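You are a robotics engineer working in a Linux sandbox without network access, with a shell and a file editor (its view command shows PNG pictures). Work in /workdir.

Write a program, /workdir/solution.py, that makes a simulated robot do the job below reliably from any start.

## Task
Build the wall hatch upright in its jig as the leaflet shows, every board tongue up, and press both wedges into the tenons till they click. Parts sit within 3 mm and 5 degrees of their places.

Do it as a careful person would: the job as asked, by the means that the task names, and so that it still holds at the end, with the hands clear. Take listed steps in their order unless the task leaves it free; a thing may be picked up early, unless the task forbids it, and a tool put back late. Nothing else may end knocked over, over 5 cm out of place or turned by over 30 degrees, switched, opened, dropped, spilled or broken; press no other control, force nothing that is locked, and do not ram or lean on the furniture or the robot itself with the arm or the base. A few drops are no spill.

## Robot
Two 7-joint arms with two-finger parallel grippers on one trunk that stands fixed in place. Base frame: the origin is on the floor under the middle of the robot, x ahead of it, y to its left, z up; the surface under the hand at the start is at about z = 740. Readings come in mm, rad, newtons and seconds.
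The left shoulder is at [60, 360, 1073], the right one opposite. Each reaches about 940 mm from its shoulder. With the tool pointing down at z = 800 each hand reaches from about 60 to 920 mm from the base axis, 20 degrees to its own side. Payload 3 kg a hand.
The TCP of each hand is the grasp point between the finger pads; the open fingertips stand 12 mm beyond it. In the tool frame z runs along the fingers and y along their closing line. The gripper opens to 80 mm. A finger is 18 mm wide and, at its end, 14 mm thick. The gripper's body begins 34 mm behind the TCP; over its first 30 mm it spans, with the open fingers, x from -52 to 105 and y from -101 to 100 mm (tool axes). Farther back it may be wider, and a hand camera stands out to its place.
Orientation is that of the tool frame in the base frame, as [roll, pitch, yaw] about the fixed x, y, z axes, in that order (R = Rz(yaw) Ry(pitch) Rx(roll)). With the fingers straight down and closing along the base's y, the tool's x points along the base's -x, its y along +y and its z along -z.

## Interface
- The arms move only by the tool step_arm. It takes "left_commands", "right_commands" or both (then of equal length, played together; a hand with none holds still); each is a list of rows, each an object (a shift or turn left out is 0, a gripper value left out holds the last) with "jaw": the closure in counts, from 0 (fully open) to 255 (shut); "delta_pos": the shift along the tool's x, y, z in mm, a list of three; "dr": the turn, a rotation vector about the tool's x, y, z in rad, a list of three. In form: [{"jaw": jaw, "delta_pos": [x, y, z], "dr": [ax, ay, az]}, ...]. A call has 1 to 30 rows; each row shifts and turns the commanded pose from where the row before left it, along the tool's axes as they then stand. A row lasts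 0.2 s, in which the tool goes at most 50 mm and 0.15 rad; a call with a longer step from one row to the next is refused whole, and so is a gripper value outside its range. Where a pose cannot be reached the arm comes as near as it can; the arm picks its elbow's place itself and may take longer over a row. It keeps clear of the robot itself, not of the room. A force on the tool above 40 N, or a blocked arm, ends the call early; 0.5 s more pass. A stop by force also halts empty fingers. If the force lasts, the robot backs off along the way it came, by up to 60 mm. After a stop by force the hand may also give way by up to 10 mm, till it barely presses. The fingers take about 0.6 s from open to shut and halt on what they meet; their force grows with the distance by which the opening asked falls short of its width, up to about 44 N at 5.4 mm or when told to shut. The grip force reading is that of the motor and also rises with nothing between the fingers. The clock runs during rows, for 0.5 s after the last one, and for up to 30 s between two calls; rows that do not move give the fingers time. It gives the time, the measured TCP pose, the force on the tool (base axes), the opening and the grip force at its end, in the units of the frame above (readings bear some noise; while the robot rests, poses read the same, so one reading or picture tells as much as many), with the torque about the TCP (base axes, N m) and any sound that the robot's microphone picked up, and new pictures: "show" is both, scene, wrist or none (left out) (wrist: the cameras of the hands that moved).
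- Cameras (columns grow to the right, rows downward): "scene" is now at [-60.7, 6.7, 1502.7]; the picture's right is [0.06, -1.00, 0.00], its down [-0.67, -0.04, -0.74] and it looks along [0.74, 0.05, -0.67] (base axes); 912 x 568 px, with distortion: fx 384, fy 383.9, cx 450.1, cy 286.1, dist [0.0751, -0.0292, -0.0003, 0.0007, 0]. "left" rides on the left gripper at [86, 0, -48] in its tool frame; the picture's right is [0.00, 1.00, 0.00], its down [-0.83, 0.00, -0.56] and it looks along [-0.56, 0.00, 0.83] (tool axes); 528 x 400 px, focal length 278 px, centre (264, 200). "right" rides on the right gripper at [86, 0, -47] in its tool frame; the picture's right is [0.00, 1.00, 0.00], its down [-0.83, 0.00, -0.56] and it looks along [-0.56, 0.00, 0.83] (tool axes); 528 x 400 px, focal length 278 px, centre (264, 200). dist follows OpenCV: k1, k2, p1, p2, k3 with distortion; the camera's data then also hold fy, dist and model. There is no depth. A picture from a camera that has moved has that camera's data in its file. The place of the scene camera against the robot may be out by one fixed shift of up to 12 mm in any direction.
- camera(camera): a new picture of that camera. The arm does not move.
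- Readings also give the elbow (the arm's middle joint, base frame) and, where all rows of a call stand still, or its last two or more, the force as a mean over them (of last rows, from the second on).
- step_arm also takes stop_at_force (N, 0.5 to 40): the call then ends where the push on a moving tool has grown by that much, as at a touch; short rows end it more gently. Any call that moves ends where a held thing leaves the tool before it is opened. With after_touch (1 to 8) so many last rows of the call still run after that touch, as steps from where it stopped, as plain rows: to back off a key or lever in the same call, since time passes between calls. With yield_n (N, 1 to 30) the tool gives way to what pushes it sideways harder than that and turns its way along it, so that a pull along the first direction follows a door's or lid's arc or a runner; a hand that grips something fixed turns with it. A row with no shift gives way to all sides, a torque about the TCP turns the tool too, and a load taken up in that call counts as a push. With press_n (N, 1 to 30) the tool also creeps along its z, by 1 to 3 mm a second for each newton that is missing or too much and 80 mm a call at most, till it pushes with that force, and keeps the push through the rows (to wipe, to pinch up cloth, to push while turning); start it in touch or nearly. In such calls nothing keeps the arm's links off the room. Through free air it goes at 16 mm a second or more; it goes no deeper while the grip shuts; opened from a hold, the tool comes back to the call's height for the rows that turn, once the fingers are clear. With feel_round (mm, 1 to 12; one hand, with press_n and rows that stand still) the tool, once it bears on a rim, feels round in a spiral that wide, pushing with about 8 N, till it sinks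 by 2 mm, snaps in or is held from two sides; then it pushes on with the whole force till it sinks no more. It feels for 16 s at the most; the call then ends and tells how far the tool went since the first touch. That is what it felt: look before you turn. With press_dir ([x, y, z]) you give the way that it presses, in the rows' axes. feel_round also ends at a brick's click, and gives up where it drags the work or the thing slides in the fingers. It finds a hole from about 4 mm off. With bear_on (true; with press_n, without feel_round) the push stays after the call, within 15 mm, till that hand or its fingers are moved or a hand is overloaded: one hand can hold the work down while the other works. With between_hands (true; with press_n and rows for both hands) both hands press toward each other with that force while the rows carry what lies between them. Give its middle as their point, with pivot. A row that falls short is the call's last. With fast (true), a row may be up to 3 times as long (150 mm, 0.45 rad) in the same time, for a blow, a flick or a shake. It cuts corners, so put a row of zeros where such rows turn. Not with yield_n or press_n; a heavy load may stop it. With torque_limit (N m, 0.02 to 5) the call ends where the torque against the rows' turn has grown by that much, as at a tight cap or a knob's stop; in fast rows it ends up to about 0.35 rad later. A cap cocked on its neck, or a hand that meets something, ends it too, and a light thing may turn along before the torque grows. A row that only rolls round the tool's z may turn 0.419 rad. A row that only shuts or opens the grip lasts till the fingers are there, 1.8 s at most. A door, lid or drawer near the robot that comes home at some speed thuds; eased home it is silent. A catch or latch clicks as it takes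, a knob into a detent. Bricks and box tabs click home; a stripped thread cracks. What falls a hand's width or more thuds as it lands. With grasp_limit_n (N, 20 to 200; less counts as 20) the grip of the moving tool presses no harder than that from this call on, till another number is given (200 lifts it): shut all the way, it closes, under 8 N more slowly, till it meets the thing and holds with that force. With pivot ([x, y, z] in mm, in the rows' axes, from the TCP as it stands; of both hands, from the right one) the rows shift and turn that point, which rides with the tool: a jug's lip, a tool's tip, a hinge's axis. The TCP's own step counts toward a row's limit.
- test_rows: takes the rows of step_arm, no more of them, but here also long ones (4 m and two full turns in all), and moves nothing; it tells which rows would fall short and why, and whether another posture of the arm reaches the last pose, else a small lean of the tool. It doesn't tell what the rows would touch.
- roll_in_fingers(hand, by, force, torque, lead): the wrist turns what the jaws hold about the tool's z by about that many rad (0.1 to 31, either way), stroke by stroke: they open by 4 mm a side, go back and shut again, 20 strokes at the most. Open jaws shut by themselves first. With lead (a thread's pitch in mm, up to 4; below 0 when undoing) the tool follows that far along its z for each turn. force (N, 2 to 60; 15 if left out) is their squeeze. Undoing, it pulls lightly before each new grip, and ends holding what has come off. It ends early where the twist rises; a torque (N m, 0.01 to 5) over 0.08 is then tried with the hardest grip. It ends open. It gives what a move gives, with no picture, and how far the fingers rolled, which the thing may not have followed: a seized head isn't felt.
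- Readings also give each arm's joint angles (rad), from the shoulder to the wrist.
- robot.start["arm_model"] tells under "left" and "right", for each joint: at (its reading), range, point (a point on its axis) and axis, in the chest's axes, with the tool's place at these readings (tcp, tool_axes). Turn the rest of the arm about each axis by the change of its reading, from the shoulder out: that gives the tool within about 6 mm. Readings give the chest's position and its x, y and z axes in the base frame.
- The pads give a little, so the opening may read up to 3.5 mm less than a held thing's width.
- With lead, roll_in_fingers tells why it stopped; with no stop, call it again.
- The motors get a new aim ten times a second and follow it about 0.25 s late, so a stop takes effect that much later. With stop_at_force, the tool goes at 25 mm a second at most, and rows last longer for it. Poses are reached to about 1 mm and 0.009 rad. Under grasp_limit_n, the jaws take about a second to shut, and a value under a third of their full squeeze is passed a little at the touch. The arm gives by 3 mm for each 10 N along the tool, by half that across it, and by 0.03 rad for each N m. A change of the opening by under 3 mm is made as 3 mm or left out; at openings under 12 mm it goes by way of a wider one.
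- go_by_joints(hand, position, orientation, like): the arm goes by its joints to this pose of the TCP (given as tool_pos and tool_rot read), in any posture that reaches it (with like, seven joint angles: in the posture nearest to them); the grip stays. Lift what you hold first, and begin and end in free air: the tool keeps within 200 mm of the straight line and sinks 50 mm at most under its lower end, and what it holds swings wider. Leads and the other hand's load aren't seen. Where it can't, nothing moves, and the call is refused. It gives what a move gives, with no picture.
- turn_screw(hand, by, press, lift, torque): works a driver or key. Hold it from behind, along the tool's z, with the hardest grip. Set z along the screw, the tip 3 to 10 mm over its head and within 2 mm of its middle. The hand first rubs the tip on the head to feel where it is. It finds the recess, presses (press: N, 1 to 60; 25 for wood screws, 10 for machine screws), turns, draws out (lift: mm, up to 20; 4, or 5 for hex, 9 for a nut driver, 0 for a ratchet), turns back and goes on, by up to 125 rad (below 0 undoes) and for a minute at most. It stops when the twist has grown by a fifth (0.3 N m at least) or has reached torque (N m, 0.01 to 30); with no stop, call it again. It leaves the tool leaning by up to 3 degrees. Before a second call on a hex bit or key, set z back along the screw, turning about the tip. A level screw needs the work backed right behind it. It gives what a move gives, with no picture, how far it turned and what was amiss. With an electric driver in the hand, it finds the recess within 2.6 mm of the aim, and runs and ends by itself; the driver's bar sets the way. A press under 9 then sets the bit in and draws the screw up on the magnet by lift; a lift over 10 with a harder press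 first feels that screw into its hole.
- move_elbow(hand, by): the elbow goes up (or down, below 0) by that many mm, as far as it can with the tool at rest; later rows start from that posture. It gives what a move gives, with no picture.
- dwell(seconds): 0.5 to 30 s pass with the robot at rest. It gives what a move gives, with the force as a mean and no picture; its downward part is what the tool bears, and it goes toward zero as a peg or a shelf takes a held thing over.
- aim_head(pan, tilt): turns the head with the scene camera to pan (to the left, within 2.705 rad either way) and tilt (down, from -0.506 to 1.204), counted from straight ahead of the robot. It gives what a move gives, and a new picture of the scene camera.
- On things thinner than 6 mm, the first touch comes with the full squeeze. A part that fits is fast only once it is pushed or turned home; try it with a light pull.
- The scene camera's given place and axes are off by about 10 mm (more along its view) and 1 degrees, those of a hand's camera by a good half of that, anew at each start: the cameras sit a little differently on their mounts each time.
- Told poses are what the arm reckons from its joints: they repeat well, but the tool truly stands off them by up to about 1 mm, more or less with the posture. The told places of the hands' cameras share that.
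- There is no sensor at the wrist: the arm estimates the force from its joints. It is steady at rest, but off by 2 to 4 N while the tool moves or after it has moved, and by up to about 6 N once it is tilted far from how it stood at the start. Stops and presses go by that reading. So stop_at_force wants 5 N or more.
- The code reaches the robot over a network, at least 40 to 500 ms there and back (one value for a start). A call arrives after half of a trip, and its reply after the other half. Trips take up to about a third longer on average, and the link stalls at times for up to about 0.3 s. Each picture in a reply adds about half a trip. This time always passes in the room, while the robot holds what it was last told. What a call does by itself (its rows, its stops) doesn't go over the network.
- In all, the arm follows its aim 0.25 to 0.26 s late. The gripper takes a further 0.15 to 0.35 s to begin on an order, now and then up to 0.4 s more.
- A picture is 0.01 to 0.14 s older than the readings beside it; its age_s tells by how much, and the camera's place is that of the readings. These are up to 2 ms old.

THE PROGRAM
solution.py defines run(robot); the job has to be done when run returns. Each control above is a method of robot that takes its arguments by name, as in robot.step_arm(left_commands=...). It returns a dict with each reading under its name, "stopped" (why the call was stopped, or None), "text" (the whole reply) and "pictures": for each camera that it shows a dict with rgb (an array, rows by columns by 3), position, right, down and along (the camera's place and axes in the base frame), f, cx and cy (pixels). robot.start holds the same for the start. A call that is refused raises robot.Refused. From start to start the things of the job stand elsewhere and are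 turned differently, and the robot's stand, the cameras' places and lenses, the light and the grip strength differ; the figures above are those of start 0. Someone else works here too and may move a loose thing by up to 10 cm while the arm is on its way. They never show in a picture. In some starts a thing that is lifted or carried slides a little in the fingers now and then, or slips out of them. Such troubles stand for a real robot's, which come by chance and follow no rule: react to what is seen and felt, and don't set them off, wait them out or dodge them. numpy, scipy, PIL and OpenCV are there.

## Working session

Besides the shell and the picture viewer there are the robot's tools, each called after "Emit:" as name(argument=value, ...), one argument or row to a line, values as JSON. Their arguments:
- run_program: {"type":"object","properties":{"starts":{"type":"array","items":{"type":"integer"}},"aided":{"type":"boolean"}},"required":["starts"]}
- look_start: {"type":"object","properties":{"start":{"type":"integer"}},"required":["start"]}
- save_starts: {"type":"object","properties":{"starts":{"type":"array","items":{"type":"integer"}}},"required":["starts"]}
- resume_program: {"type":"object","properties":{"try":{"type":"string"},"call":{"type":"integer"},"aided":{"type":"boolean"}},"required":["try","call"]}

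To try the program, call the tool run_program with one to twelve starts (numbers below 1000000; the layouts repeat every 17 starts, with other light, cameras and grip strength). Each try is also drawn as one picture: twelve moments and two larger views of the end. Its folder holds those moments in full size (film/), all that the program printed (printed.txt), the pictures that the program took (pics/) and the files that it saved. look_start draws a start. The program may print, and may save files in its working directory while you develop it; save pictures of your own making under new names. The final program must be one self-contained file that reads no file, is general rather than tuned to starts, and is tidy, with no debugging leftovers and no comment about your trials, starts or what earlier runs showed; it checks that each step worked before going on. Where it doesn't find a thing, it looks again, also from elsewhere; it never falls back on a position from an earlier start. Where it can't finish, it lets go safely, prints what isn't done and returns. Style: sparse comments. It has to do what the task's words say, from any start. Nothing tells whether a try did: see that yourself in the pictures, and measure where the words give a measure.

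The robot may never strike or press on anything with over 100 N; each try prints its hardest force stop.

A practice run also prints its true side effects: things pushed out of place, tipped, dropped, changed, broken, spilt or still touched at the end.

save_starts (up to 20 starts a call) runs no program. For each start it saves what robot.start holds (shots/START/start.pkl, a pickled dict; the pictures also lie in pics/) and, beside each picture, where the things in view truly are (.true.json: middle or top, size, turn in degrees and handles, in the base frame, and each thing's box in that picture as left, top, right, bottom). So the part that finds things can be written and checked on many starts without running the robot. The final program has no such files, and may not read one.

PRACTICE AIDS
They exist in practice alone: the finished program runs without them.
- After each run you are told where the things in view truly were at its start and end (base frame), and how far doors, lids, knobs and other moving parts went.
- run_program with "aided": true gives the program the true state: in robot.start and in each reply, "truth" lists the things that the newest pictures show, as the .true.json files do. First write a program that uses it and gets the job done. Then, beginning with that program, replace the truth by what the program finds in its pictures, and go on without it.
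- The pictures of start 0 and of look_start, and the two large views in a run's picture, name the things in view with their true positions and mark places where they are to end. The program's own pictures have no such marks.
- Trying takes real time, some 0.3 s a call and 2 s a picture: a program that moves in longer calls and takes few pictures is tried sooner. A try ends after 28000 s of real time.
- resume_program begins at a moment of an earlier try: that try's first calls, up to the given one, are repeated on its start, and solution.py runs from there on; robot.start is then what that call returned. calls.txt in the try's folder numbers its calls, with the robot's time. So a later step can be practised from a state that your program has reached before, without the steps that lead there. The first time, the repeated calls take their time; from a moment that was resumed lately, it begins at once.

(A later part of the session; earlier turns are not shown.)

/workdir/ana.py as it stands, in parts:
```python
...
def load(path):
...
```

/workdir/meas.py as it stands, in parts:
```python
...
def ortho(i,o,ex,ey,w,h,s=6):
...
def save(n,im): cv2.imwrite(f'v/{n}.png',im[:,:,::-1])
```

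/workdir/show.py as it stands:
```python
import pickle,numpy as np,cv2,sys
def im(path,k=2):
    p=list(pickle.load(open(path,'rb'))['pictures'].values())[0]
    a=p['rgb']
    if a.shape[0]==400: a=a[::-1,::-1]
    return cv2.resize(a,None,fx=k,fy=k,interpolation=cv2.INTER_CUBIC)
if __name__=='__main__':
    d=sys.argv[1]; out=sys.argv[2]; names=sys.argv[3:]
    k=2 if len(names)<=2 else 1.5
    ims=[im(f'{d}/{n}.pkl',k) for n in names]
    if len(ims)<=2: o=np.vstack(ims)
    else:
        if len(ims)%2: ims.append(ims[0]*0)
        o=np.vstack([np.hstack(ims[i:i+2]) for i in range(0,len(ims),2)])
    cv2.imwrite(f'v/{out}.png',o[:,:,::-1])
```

View /workdir/v/a.png

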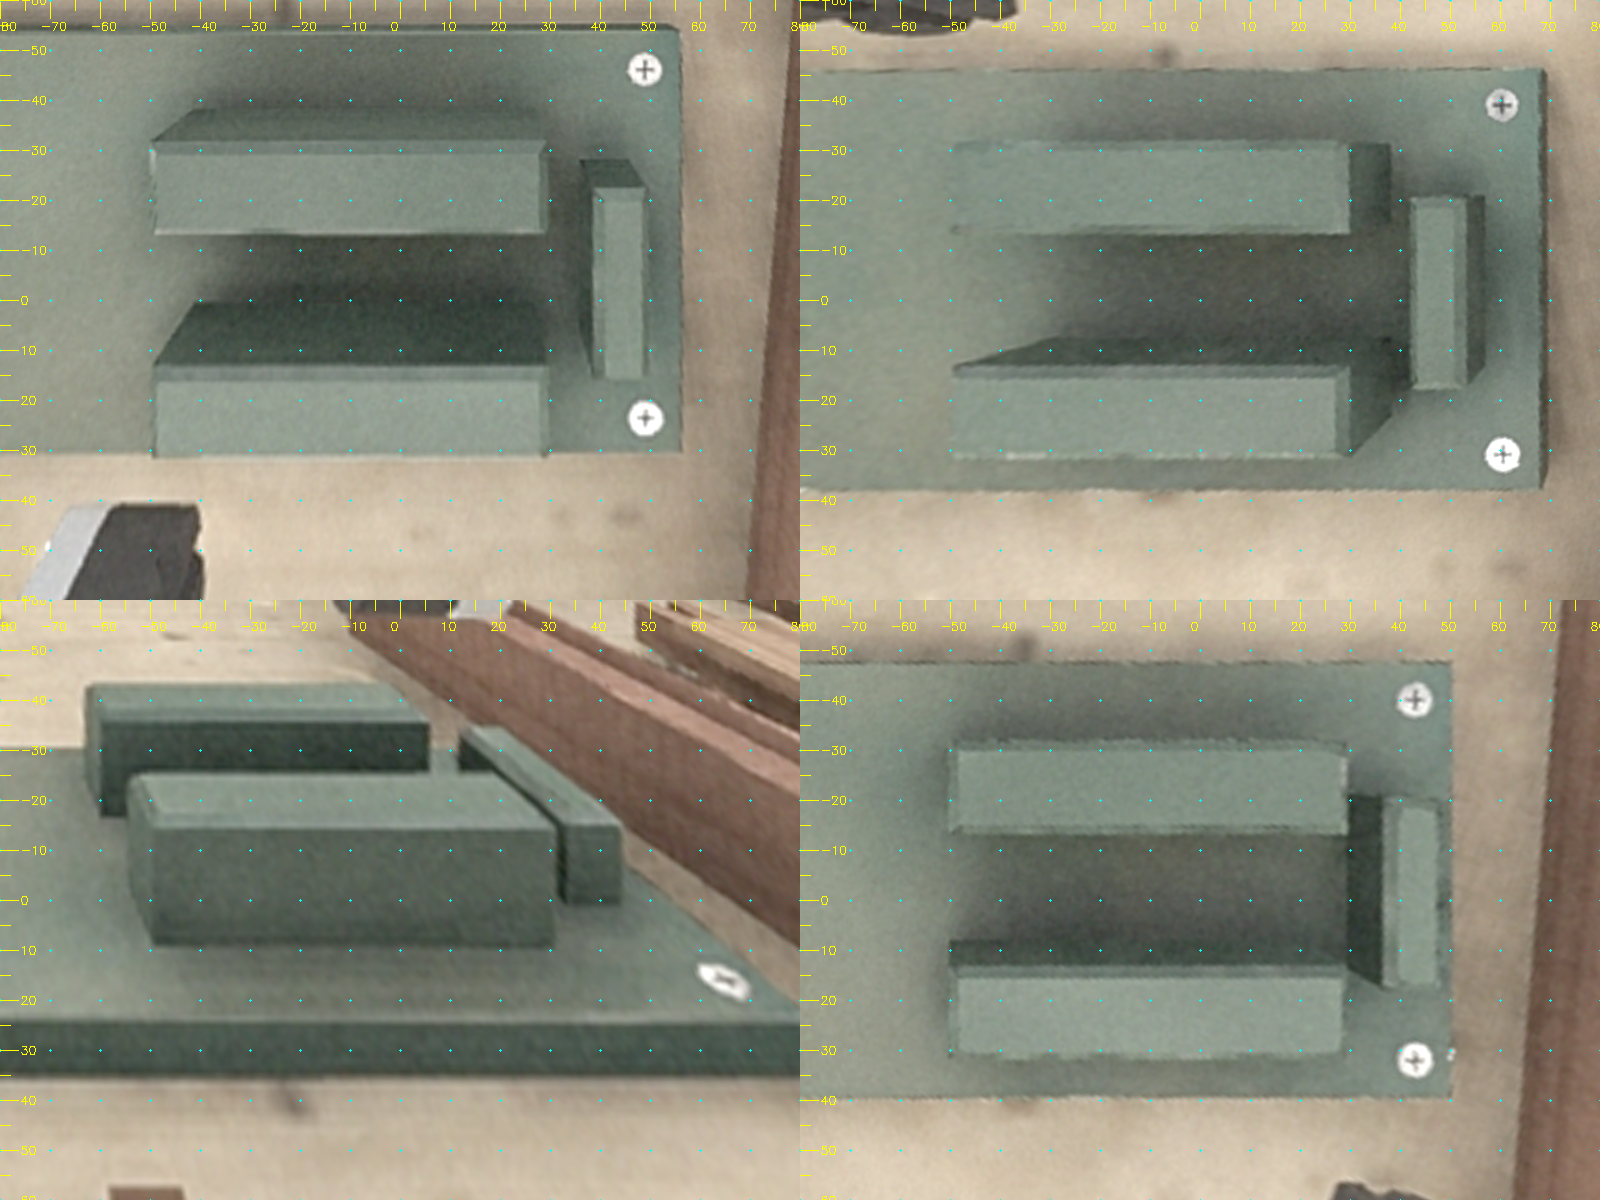

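```bash
cd /workdir; python3 - <<'EOF'
from meas import *
def fr(c,yaw):
    a=np.radians(yaw); return np.array(c,float),np.array([np.cos(a),np.sin(a),0]),np.array([-np.sin(a),np.cos(a),0])
up=np.array([0,0,1.])
o,ex,ey=fr([807,203,774],-5)
a=ortho(7,o-110*ex,ex,ey,80,50,10)
o,ex,ey=fr([801,440,774],8)
b=ortho(11,o-110*ex,ex,ey,80,50,10)
o,ex,ey=fr([786,277,766],1)
c=ortho(8,o-120*ex,ex,ey,80,50,10)
d=ortho(8,o-120*ex-6*up,ex,ey,80,50,10)
e=ortho(15,o+120*ex,ex,ey,80,50,10)
f=ortho(15,o+120*ex-6*up,ex,ey,80,50,10)
save('a',np.vstack([np.hstack([a,b]),np.hstack([c,d]),np.hstack([e,f])]))
EOF
python3 show.py runs/004_start0 b l13 l14 l17 l18 r24 r25
```

```text
(no output)
```

View /workdir/v/a.png

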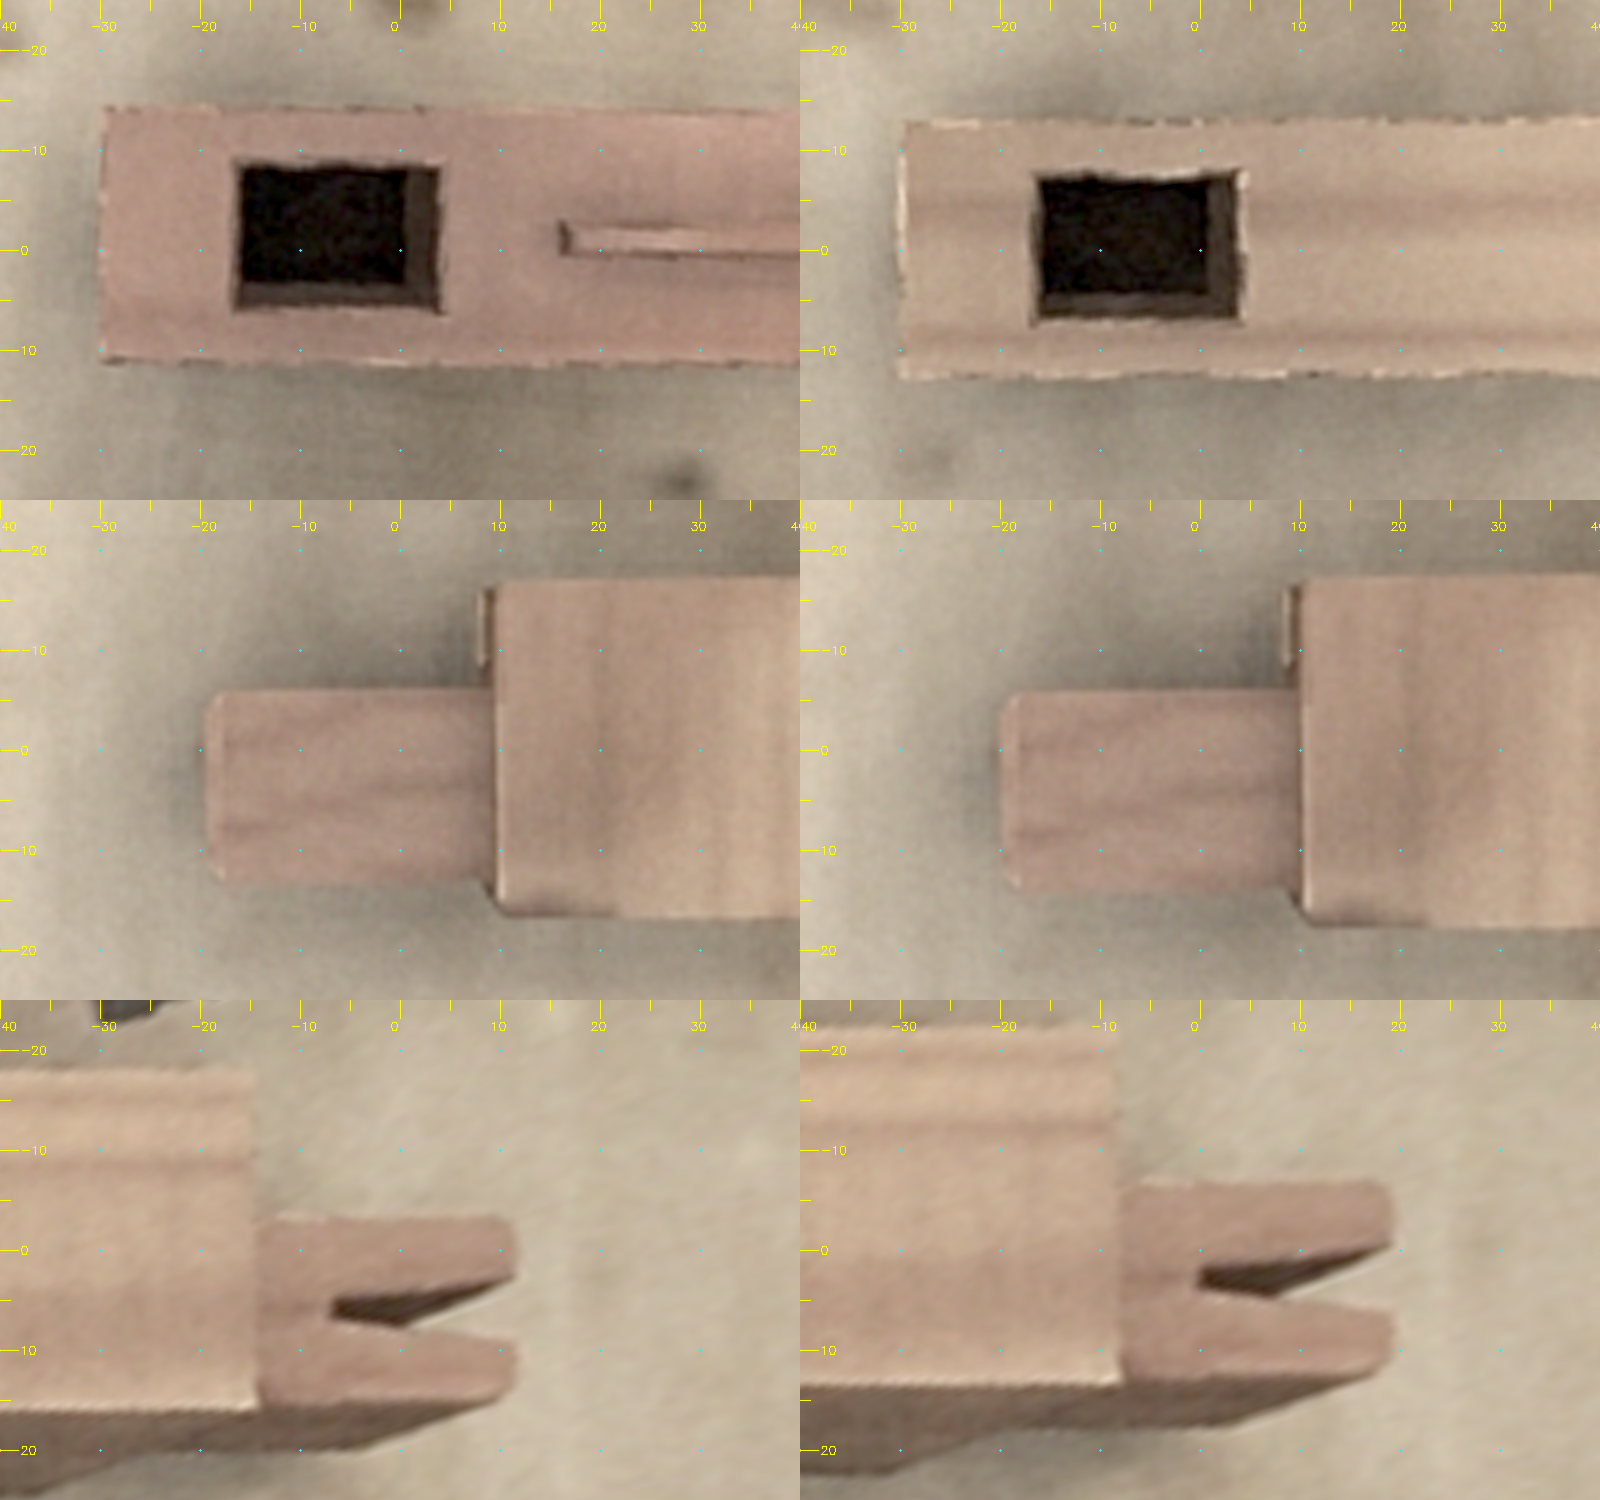

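View /workdir/v/b.png

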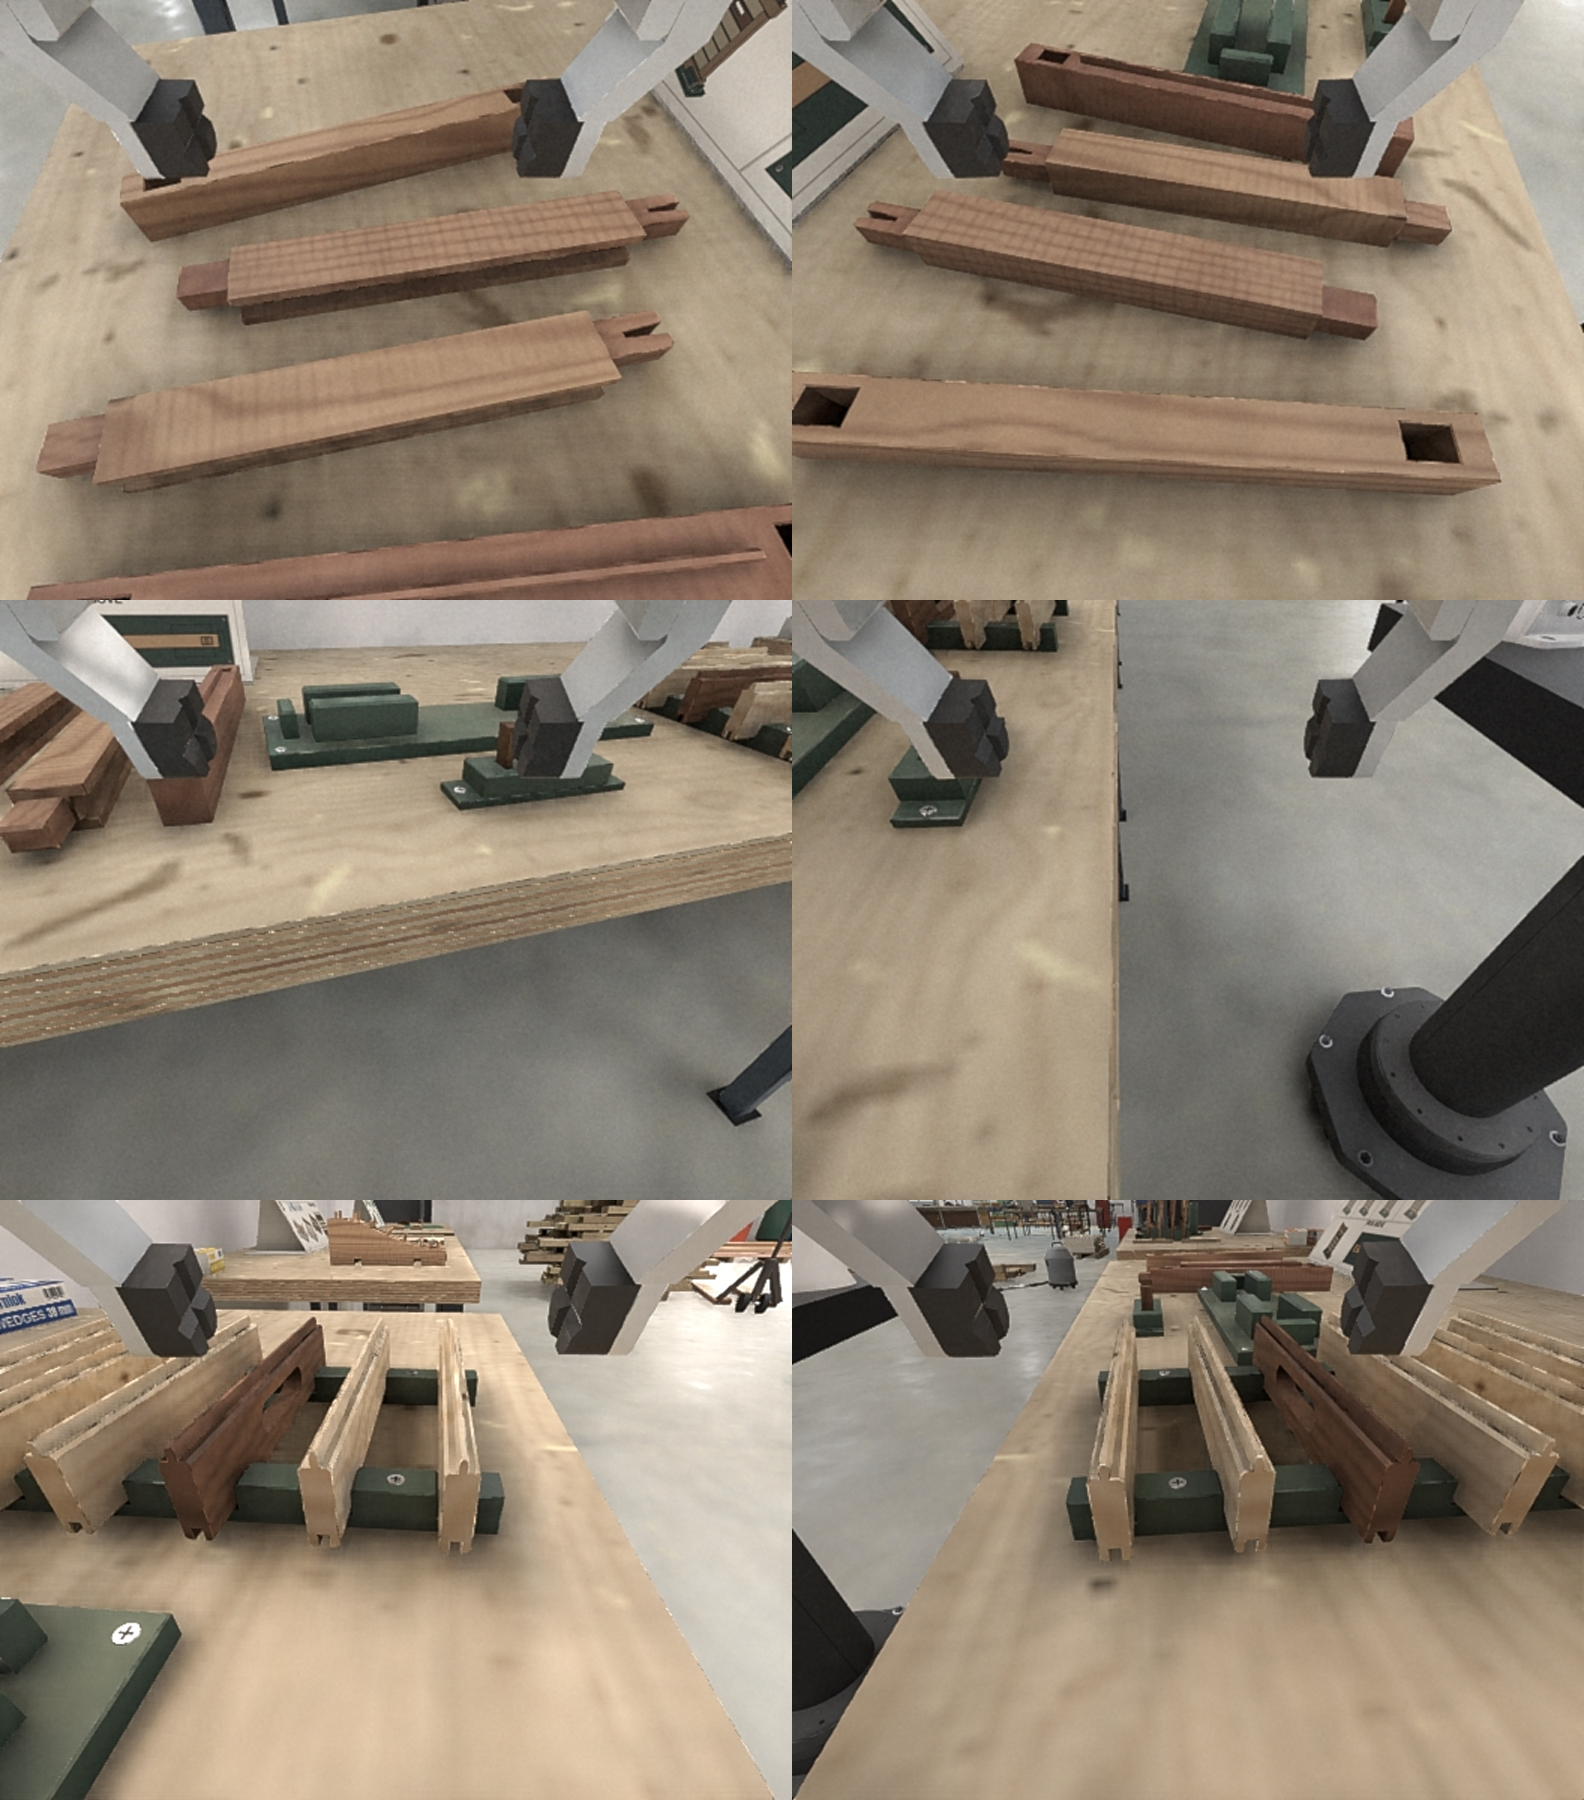

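```bash
cd /workdir; cat > kin.py <<'EOF'
import numpy as np,pickle
from scipy.spatial.transform import Rotation as Rot
np.set_printoptions(precision=2,suppress=True,linewidth=160)
DOWN = np.diag([-1.0, 1.0, -1.0])
def rx(a): return Rot.from_euler('x', a, degrees=True).as_matrix()
def ry(a): return Rot.from_euler('y', a, degrees=True).as_matrix()
def rz(a): return Rot.from_euler('z', a, degrees=True).as_matrix()
st=pickle.load(open('shots/0/start.pkl','rb'))
def rod(a,t):
    K=np.array([[0,-a[2],a[1]],[a[2],0,-a[0]],[-a[1],a[0],0]])
    return np.eye(3)+np.sin(t)*K+(1-np.cos(t))*K@K
class Arm:
    def __init__(s,h):
        m=st['arm_model'][h]; s.h=h
        s.at=np.array(m['at']); s.lo,s.hi=np.array(m['range']).T
        s.pt=np.array(m['point'])+st['chest position']; s.ax=np.array(m['axis']); s.ax/=np.linalg.norm(s.ax,axis=1)[:,None]
        s.tcp=np.array(m['tcp'])+st['chest position']; s.R=Rot.from_matrix(np.array(m['tool_axes']).T).as_matrix()
    def fk(s,q):
        R=np.eye(3); t=np.zeros(3); P=[];A=[]
        for i in range(7):
            P.append(R@s.pt[i]+t); A.append(R@s.ax[i])
            Q=rod(s.ax[i],q[i]-s.at[i]); t=t+R@(s.pt[i]-Q@s.pt[i]); R=R@Q
        return R@s.tcp+t,R@s.R,np.array(P),np.array(A)
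    def ik(s,p,R,q,n=150):
        q=np.array(q,float)
        for _ in range(n):
            t,T,P,A=s.fk(q)
            e=np.r_[p-t,300*Rot.from_matrix(R@T.T).as_rotvec()]
            if np.linalg.norm(e)<.05: break
            J=np.vstack([np.cross(A,t-P).T,300*A.T])
            free=np.ones(7,bool)
            for _ in range(3):
                Jf=J*free
                d=Jf.T@np.linalg.solve(Jf@Jf.T+20*np.eye(6),e)
                bad=((q+d>s.hi)&(q>=s.hi-1e-6))|((q+d<s.lo)&(q<=s.lo+1e-6))
                if not (bad&free).any(): break
                free&=~bad
            q=np.clip(q+d*min(1,.2/abs(d).max()),s.lo,s.hi)
        return q,np.linalg.norm(e)
L,Rr=Arm('left'),Arm('right')
EOF
python3 - <<'EOF'
from kin import *
print(L.fk([0.382, 0.918, 0.18, 1.018, -0.115, 1.393, 0.188])[0])
q0=[0.4,0.9,0,1.2,0,1.1,1.9]
for y,a in [(-26,0),(-35,0),(-26,5),(-15,8),(-10,10),(-10,15),(-30,10),(-10,20),(-40,15),(-40,20)]:
    out=[]
    for z in (800,900,1015,1030,1045):
        q,e=Rr.ik(np.array([785,y,z]),rx(a)@rz(-90)@DOWN,q0)
        out.append(f'{z}: e{e:.1f} J4 {q[3]:.2f} J7 {q[6]:.2f} d{np.linalg.norm(Rr.fk(q)[2][4]-Rr.pt[0]):.0f}')
    print(y,a,' | '.join(out))
print((rx(10)@rz(-90)@DOWN))
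EOF
```

```text
[711.45  11.26 925.07]
-26 0 800: e0.0 J4 0.73 J7 2.00 d713 | 900: e0.0 J4 0.77 J7 2.00 d711 | 1015: e7.6 J4 0.40 J7 2.00 d719 | 1030: e10.7 J4 0.40 J7 2.00 d719 | 1045: e14.3 J4 0.41 J7 2.00 d719
-35 0 800: e0.0 J4 0.80 J7 1.99 d710 | 900: e0.0 J4 0.83 J7 1.99 d707 | 1015: e4.7 J4 0.47 J7 1.99 d719 | 1030: e7.4 J4 0.41 J7 1.99 d719 | 1045: e11.0 J4 0.42 J7 1.99 d719
-26 5 800: e0.0 J4 0.85 J7 1.95 d707 | 900: e0.0 J4 0.89 J7 1.96 d704 | 1015: e0.0 J4 0.60 J7 1.98 d718 | 1030: e1.7 J4 0.56 J7 2.00 d719 | 1045: e6.6 J4 0.41 J7 2.00 d719
-15 8 800: e0.0 J4 0.84 J7 1.94 d707 | 900: e0.0 J4 0.89 J7 1.95 d704 | 1015: e0.0 J4 0.61 J7 1.98 d717 | 1030: e1.2 J4 0.52 J7 2.00 d719 | 1045: e5.9 J4 0.40 J7 2.01 d719
-10 10 800: e0.0 J4 0.85 J7 1.92 d706 | 900: e0.0 J4 0.90 J7 1.94 d703 | 1015: e0.0 J4 0.65 J7 1.98 d716 | 1030: e0.0 J4 0.50 J7 1.99 d719 | 1045: e3.3 J4 0.30 J7 2.01 d717
-10 15 800: e0.0 J4 0.93 J7 1.86 d701 | 900: e0.0 J4 0.98 J7 1.89 d696 | 1015: e0.0 J4 0.82 J7 1.94 d709 | 1030: e0.0 J4 0.76 J7 1.95 d711 | 1045: e0.0 J4 0.70 J7 1.95 d715
-30 10 800: e0.0 J4 0.95 J7 1.89 d699 | 900: e0.0 J4 0.99 J7 1.91 d695 | 1015: e0.0 J4 0.81 J7 1.94 d709 | 1030: e0.0 J4 0.76 J7 1.95 d712 | 1045: e0.0 J4 0.68 J7 1.96 d715
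-10 20 800: e0.0 J4 0.98 J7 1.80 d696 | 900: e0.0 J4 1.04 J7 1.84 d690 | 1015: e0.0 J4 0.92 J7 1.89 d701 | 1030: e0.0 J4 0.88 J7 1.90 d704 | 1045: e0.0 J4 0.84 J7 1.91 d707
-40 15 800: e0.0 J4 1.04 J7 1.82 d690 | 900: e0.0 J4 1.09 J7 1.85 d685 | 1015: e0.0 J4 0.96 J7 1.89 d698 | 1030: e0.0 J4 0.92 J7 1.90 d701 | 1045: e0.0 J4 0.88 J7 1.91 d704
-40 20 800: e0.0 J4 1.09 J7 1.75 d685 | 900: e0.0 J4 1.14 J7 1.79 d680 | 1015: e0.0 J4 1.03 J7 1.85 d691 | 1030: e0.0 J4 1.00 J7 1.85 d694 | 1045: e0.0 J4 0.97 J7 1.86 d697
[[-0.    1.    0.  ]
 [ 0.98  0.    0.17]
 [ 0.17  0.   -0.98]]
```

```bash
cd /workdir; cat > lib1.py <<'EOF'
import numpy as np, cv2, pickle
from scipy.spatial.transform import Rotation as Rot
np.set_printoptions(precision=2, suppress=True, linewidth=200)
DOWN = np.diag([-1.0, 1.0, -1.0])
def rx(a): return Rot.from_euler('x', a, degrees=True).as_matrix()
def ry(a): return Rot.from_euler('y', a, degrees=True).as_matrix()
def rz(a): return Rot.from_euler('z', a, degrees=True).as_matrix()
CAM_P = np.array([86.0, 0, -48])
CAM_A = np.array([-0.5615, 0, 0.8274])
def view(target, dist, R):
    return np.array(target, float) - R @ (CAM_P + dist * CAM_A), R
def counts(mm): return int(round(255 * (1 - mm / 80)))

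class Bot:
    def __init__(s, robot):
        s.r = robot
        s.last = robot.start
    def pose(s, h):
        return np.array(s.last[h + '_tool_pos'], float), Rot.from_euler('xyz', s.last[h + '_tool_rot']).as_matrix()
    def rows(s, way, v=40, w=0.13):
        out = []
        for (p0, R0), (p, R) in zip(way, way[1:]):
            p0, p = np.array(p0, float), np.array(p, float)
            rv = Rot.from_matrix(R0.T @ R).as_rotvec()
            n = int(max(1, np.ceil(np.linalg.norm(p - p0) / v), np.ceil(np.linalg.norm(rv) / w)))
            for i in range(n):
                Ri = R0 @ Rot.from_rotvec(rv * i / n).as_matrix()
                out.append({'delta_pos': (Ri.T @ (p - p0) / n).tolist(), 'dr': (rv / n).tolist()})
        return out
    def tell(s, h, p, R):
        q, Q = s.pose(h); l = s.last
        print(h[0], q, 'err', q - p, Rot.from_matrix(Q @ R.T).as_rotvec(degrees=True), 'F', l[h + '_wrist_force'], 'T', l[h + '_torque'], 'w', l[h + '_width'], 'J', np.array(l[h + '_joint angles']), l['stopped'] or '', {k: v for k, v in l.items() if k not in s.r.start and k != 'truth' and 'allow' not in k} or '')
    def go(s, h, p, R=None, v=40, w=0.13, jaw=None, via=(), **kw):
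        R = s.pose(h)[1] if R is None else R
        rows = s.rows([s.pose(h), *via, (p, R)], v, w)
        if jaw is not None: rows[0]['jaw'] = counts(jaw)
        for i in range(0, len(rows), 30):
            s.last = s.r.step_arm(**{h + '_commands': rows[i:i + 30]}, **kw)
            if s.last['stopped']: break
        s.tell(h, p, R)
        return s.last
    def by(s, h, d, **kw):
        return s.go(h, s.pose(h)[0] + d, **kw)
    def grip(s, h, mm, **kw):
        s.last = s.r.step_arm(**{h + '_commands': [{'jaw': counts(mm)}]}, **kw)
        print(h[0], 'grip', s.last[h + '_width'], s.last[h + '_finger_force'], s.last[h + '_wrist_force'])
    def snap(s, cam, name):
        r = dict(s.last); r.update(s.r.camera(camera=cam))
        pickle.dump(r, open(name + '.pkl', 'wb'))
        return r
    def truth(s, *keys):
        for t in s.r.camera(camera='scene').get('truth', []):
            if any(k in t['name'] for k in keys): print('   truth', t)
EOF
cat > exp3.py <<'EOF'
def run(robot):
    b = Bot(robot)
    b.go('left', [450, 420, 1000], DOWN)
    b.go('right', [700, -100, 900], DOWN)
    b.go('right', [785, -18, 830], rx(10) @ rz(-90) @ DOWN, jaw=12)
    b.snap('scene', 's0')
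    b.go('left', [620, 380, 950], rz(-50) @ ry(-35) @ DOWN)
    b.snap('left', 'a0')
    b.go('left', [785, 380, 950], rz(-90) @ ry(-45) @ DOWN)
    b.snap('left', 'a1')
    b.go('left', [450, 420, 1000], DOWN)
    b.go('right', [700, -60, 900], rz(-90) @ DOWN)
    b.go('right', [700, -60, 900], DOWN)
    b.go('left', [700, 260, 950], rz(-90) @ ry(-45) @ DOWN)
    b.snap('left', 'a2')
    b.go('right', [700, -60, 900], rz(-90) @ DOWN)
    b.snap('left', 'a3')
    b.go('left', [450, 420, 1000], DOWN)
    b.go('right', [785, -18, 1030], rx(10) @ rz(-90) @ DOWN)
    b.snap('scene', 's1')
    b.go('right', [600, -300, 1030], DOWN)
    b.go('right', [450, -450, 1030], DOWN)
    b.go('left', [750, 300, 900], DOWN)
    for p in (45, 65, 80, 90):
        b.go('left', [785, 112, 950], ry(-p) @ DOWN)
        print(b.last['left_elbow'])
    b.go('left', [785, 112, 895])
    b.snap('scene', 's2')
    b.go('left', [785, 112, 960], ry(-45) @ DOWN)
    b.go('left', [750, 300, 900], DOWN)
    b.go('left', [750, 300, 900], rz(-180) @ DOWN, via=[([750, 300, 900], rz(-90) @ DOWN)])
    for p in (45, 65, 80, 90):
        b.go('left', [785, 112, 950], ry(-p) @ rz(-180) @ DOWN)
        print(b.last['left_elbow'])
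    b.snap('scene', 's3')
EOF
cat lib1.py exp3.py > solution.py
```

```text
(no output)
```

Emit:
run_program(
  starts=[0],
  aided=true,
)

```text
start 0: the program ran to its end; ended at 73 s after 35 calls; force stops 0; side effects: none; picture: runs/005_start0/film.png
truly, at the start (base frame, mm): tongued rail middle [807.0, 203.0, 760.0], turned -5.0 degrees; grooved rail middle [801.0, 440.0, 757.0], turned 8.0 degrees; grooved stile middle [786.0, 277.0, 753.0], turned -89.0 degrees; grooved stile middle [835.0, 350.0, 753.0], turned -91.0 degrees; pale hatch board middle [645.0, -305.0, 769.0], turned -90.0 degrees; pale hatch board middle [695.0, -305.0, 769.0], turned -90.0 degrees; pale hatch board middle [795.0, -305.0, 769.0], turned -90.0 degrees; pale hatch board middle [845.0, -305.0, 769.0], turned -90.0 degrees; slotted hatch board middle [745.0, -305.0, 769.0], turned -90.0 degrees; pale hatch board middle [895.0, -305.0, 769.0], turned -90.0 degrees; tenon wedge middle [660.0, 25.0, 765.0], turned -90.0 degrees; tenon wedge middle [660.0, -25.0, 765.0], turned -90.0 degrees
truly, at the end (base frame, mm): tongued rail middle [807.0, 203.0, 760.0], turned -5.0 degrees; grooved rail middle [801.0, 440.0, 757.0], turned 8.0 degrees; grooved stile middle [786.0, 277.0, 753.0], turned -89.0 degrees; grooved stile middle [835.0, 350.0, 753.0], turned -91.0 degrees; pale hatch board middle [645.0, -305.0, 769.0], turned -90.0 degrees; pale hatch board middle [695.0, -305.0, 769.0], turned -90.0 degrees; pale hatch board middle [795.0, -305.0, 769.0], turned -90.0 degrees; pale hatch board middle [845.0, -305.0, 769.0], turned -90.0 degrees; slotted hatch board middle [745.0, -305.0, 769.0], turned -90.0 degrees; pale hatch board middle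 [895.0, -305.0, 769.0], turned -90.0 degrees; tenon wedge middle [660.0, 25.0, 765.0], turned -90.0 degrees; tenon wedge middle [660.0, -25.0, 765.0], turned -90.0 degrees; leaflet middle [1124.0, 371.0, 873.0], turned -94.0 degrees
0.15  0.08 -0.35] F [0.4, 0.0, -0.2] T [-0.31, -0.07, 0.23] w 80.0 J [ 0.85  0.71 -0.57  1.82  0.04 -0.02  0.48]  
[264.9, 195.1, 1266.9]
l [785.2 111.3 950.3] err [ 0.2 -0.7  0.3] [-0.09  0.03  0.08] F [2.2, -1.1, 0.5] T [0.03, 0.17, 0.12] w 80.0 J [ 1.08  0.98 -0.84  1.86  0.24 -0.41  0.6 ]  
[252.0, 131.0, 1203.9]
l [785.2 112.5 949.7] err [ 0.2  0.5 -0.3] [-0.25  0.18  0.08] F [3.7, 0.0, -1.3] T [-0.07, -0.04, 0.34] w 80.0 J [ 1.25  1.37 -1.14  1.84  0.34 -0.56  0.98]  
[230.2, 82.9, 1100.9]
l [784.7 111.3 950.7] err [-0.3 -0.7  0.7] [ 0.34 -0.18 -0.29] F [2.1, -0.9, -0.4] T [-0.12, 0.0, 0.13] w 80.0 J [ 1.31  1.68 -1.29  1.79  0.57 -0.57  1.1 ]  
[217.0, 79.2, 1016.0]
l [786.  110.9 908.5] err [ 1.  -1.1 13.5] [0.55 0.03 0.57] F [1.4, -1.1, -0.2] T [-0.17, 0.03, 0.24] w 80.0 J [ 1.27  1.72 -1.21  1.68  0.78 -0.57  0.89] stopped in row 2 (left hand): the arm was blocked; the commanded pose is now the measured one {'the left forearm leant on something, up to 88 N': '', 'stops so far': 1, 'stopped in row 2 (left hand)': 'the arm was blocked; the commanded pose is now the measured one'}
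l [785.8 112.7 959.4] err [ 0.8  0.7 -0.6] [-0.02  0.02 -0.06] F [1.4, -1.5, 0.0] T [-0.05, 0.09, 0.29] w 80.0 J [ 0.77  0.67 -0.53  1.8  -0.31  0.01  0.77]  {'the left forearm leant on something, up to 8 N': '', 'stops so far': 1}
l [749.6 298.9 900.3] err [-0.4 -1.1  0.3] [-0.32  0.23  0.21] F [-1.5, 0.4, 0.8] T [-0.09, -0.33, 0.19] w 80.0 J [0.08 0.63 0.   1.61 0.   0.91 0.09]  {'stops so far': 1}
l [749.6 301.5 900. ] err [-0.4  1.5  0. ] [-0.03  0.11  0.  ] F [-1.5, 0.5, 1.1] T [-0.11, -0.32, 0.12] w 80.0 J [-0.36  0.71  0.55  1.6  -0.43  0.96 -2.81]  {'stops so far': 1}
l [785.6 113.  948.8] err [ 0.6  1.  -1.2] [ 0.23 -0.09 -0.06] F [0.5, -0.5, -0.6] T [-0.24, -0.13, 0.34] w 80.0 J [ 0.25  0.62  0.03  1.68 -1.26  0.22 -1.71]  {'stops so far': 1}
[303.0, 295.9, 1281.0]
l [784.5 109.8 950.4] err [-0.5 -2.2  0.4] [-0.01  0.26 -0.2 ] F [1.8, 0.1, -0.5] T [-0.17, -0.03, 0.06] w 80.0 J [ 0.41  0.62 -0.11  1.64 -2.23  0.34 -0.68]  {'stops so far': 1}
[293.0, 267.1, 1282.2]
l [784.  111.7 950.1] err [-1.  -0.3  0.1] [-0.13 -0.22  0.03] F [1.8, -0.1, -0.4] T [-0.09, -0.04, -0.06] w 80.0 J [ 0.44  0.61 -0.07  1.76 -2.54  0.69 -0.37]  {'stops so far': 1}
[288.0, 258.0, 1284.0]
l [785.2 112.5 949.7] err [ 0.2  0.5 -0.3] [ 0.13 -0.17  0.09] F [1.5, -1.3, -1.1] T [-0.06, -0.01, 0.12] w 80.0 J [ 0.47  0.64 -0.08  1.81 -2.62  0.93 -0.28]  {'stops so far': 1}
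[290.1, 249.1, 1276.1]
```

```bash
cd /workdir; head -16 runs/005_start0/printed.txt; python3 show.py runs/005_start0 a a0 a1 a2 a3; python3 - <<'EOF'
from show import *
ims=[im(f'runs/005_start0/s{i}.pkl',1.6)[60:640,330:1130] for i in range(4)]
cv2.imwrite('v/b.png',np.vstack([np.hstack(ims[:2]),np.hstack(ims[2:])])[:,:,::-1])
EOF
```

```text
l [448.9 420.1 999.8] err [-1.1  0.1 -0.2] [-0.09  0.   -0.09] F [-0.5, 1.0, 0.9] T [-0.06, -0.13, 0.18] w 80.0 J [-0.03 -0.38 -0.13  2.66 -0.06  0.85 -0.11]  
r [700.6 -99.5 900.1] err [0.6 0.5 0.1] [-0.09 -0.    0.03] F [-0.3, -0.1, -0.2] T [0.08, -0.08, -0.07] w 80.0 J [ 0.31  0.63  0.09  1.62 -0.07  0.9   0.43]  
r [784.9 -18.2 830.7] err [-0.1 -0.2  0.7] [ 0.2   0.2  -0.18] F [0.2, 0.2, -0.3] T [0.07, 0.03, 0.02] w 12.0 J [ 0.45  1.13 -0.08  0.92  0.28  1.04  1.86]  
l [620.5 380.5 949.8] err [ 0.5  0.5 -0.2] [ 0.1  -0.13  0.01] F [-1.0, 0.1, 1.2] T [-0.1, -0.33, 0.1] w 80.0 J [ 0.26  0.14 -0.36  2.31  1.1   0.61 -1.87]  
l [784.  380.2 949.9] err [-1.   0.2 -0.1] [0.14 0.35 0.07] F [0.2, 1.3, 2.3] T [0.06, -0.23, 0.07] w 80.0 J [-0.05  0.82 -0.25  1.25  0.94  1.45 -2.11]  
l [449.7 420.6 998.4] err [-0.3  0.6 -1.6] [-0.09 -0.52  0.09] F [-0.9, 0.5, 1.3] T [0.02, -0.22, 0.15] w 80.0 J [ 0.18 -0.39 -0.34  2.66 -0.17  0.85 -0.02]  
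r [699.1 -59.2 899.3] err [-0.9  0.8 -0.7] [ 0.23 -0.38  0.01] F [-0.3, -0.2, -0.1] T [0.04, 0.0, -0.01] w 12.0 J [ 0.6   0.68 -0.2   1.55  0.15  0.93  1.92]  
r [700.6 -60.6 901.7] err [ 0.6 -0.6  1.7] [-0.49  0.23 -0.03] F [0.1, -0.5, -0.1] T [0.03, -0.07, -0.09] w 12.0 J [ 0.38  0.68  0.08  1.52 -0.07  0.95  0.47]  
l [700.4 259.6 949.4] err [ 0.4 -0.4 -0.6] [-0.21  0.06 -0.17] F [0.1, 0.9, 1.8] T [-0.07, -0.1, 0.12] w 80.0 J [ 0.36  0.53 -0.46  1.77  1.1   1.26 -2.2 ]  
r [700.6 -59.9 900. ] err [0.6 0.1 0. ] [0.23 0.03 0.13] F [0.0, -0.4, -1.1] T [0.02, 0.01, 0.03] w 12.0 J [ 0.6   0.68 -0.2   1.53  0.16  0.94  1.92]  
l [ 450.2  419.6 1000.7] err [ 0.2 -0.4  0.7] [0.21 0.   0.21] F [-0.6, -0.7, 1.0] T [0.17, -0.17, 0.24] w 80.0 J [ 0.24 -0.4  -0.39  2.65 -0.2   0.87  0.01]  
r [ 784.9  -18.1 1029.8] err [-0.1 -0.1 -0.2] [-0.32  0.2  -0.13] F [-0.4, -0.2, -1.4] T [-0.1, -0.03, -0.05] w 12.0 J [ 0.45  1.01 -0.12  0.63  0.26  1.45  1.94]  
r [ 599.4 -300.  1028.1] err [-0.6  0.  -1.9] [ 0.09 -0.4  -0.02] F [-0.3, -0.3, 0.7] T [0.07, -0.11, -0.11] w 12.0 J [ 0.21  0.03 -0.1   2.15  0.    0.95  0.11]  
r [ 450.  -449.6 1030. ] err [0.  0.4 0. ] [0.21 0.   0.09] F [-0.4, -0.3, -0.9] T [0.12, -0.09, -0.02] w 12.0 J [ 0.04 -0.41 -0.26  2.6  -0.12  0.95 -0.13]  
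l [749.6 300.5 900.5] err [-0.4  0.5  0.5] [0.21 0.   0.21] F [-1.4, -0.7, 1.2] T [0.04, -0.25, 0.11] w 80.0 J [ 0.3   0.64 -0.25  1.61  0.18  0.91 -0.02]  
l [784.4 112.9 949.2] err [-0.6  0.9 -0.8] [-0.15  0.08 -0.35] F [0.4, 0.0, -0.2] T [-0.31, -0.07, 0.23] w 80.0 J [ 0.85  0.71 -0.57  1.82  0.04 -0.02  0.48]  
```

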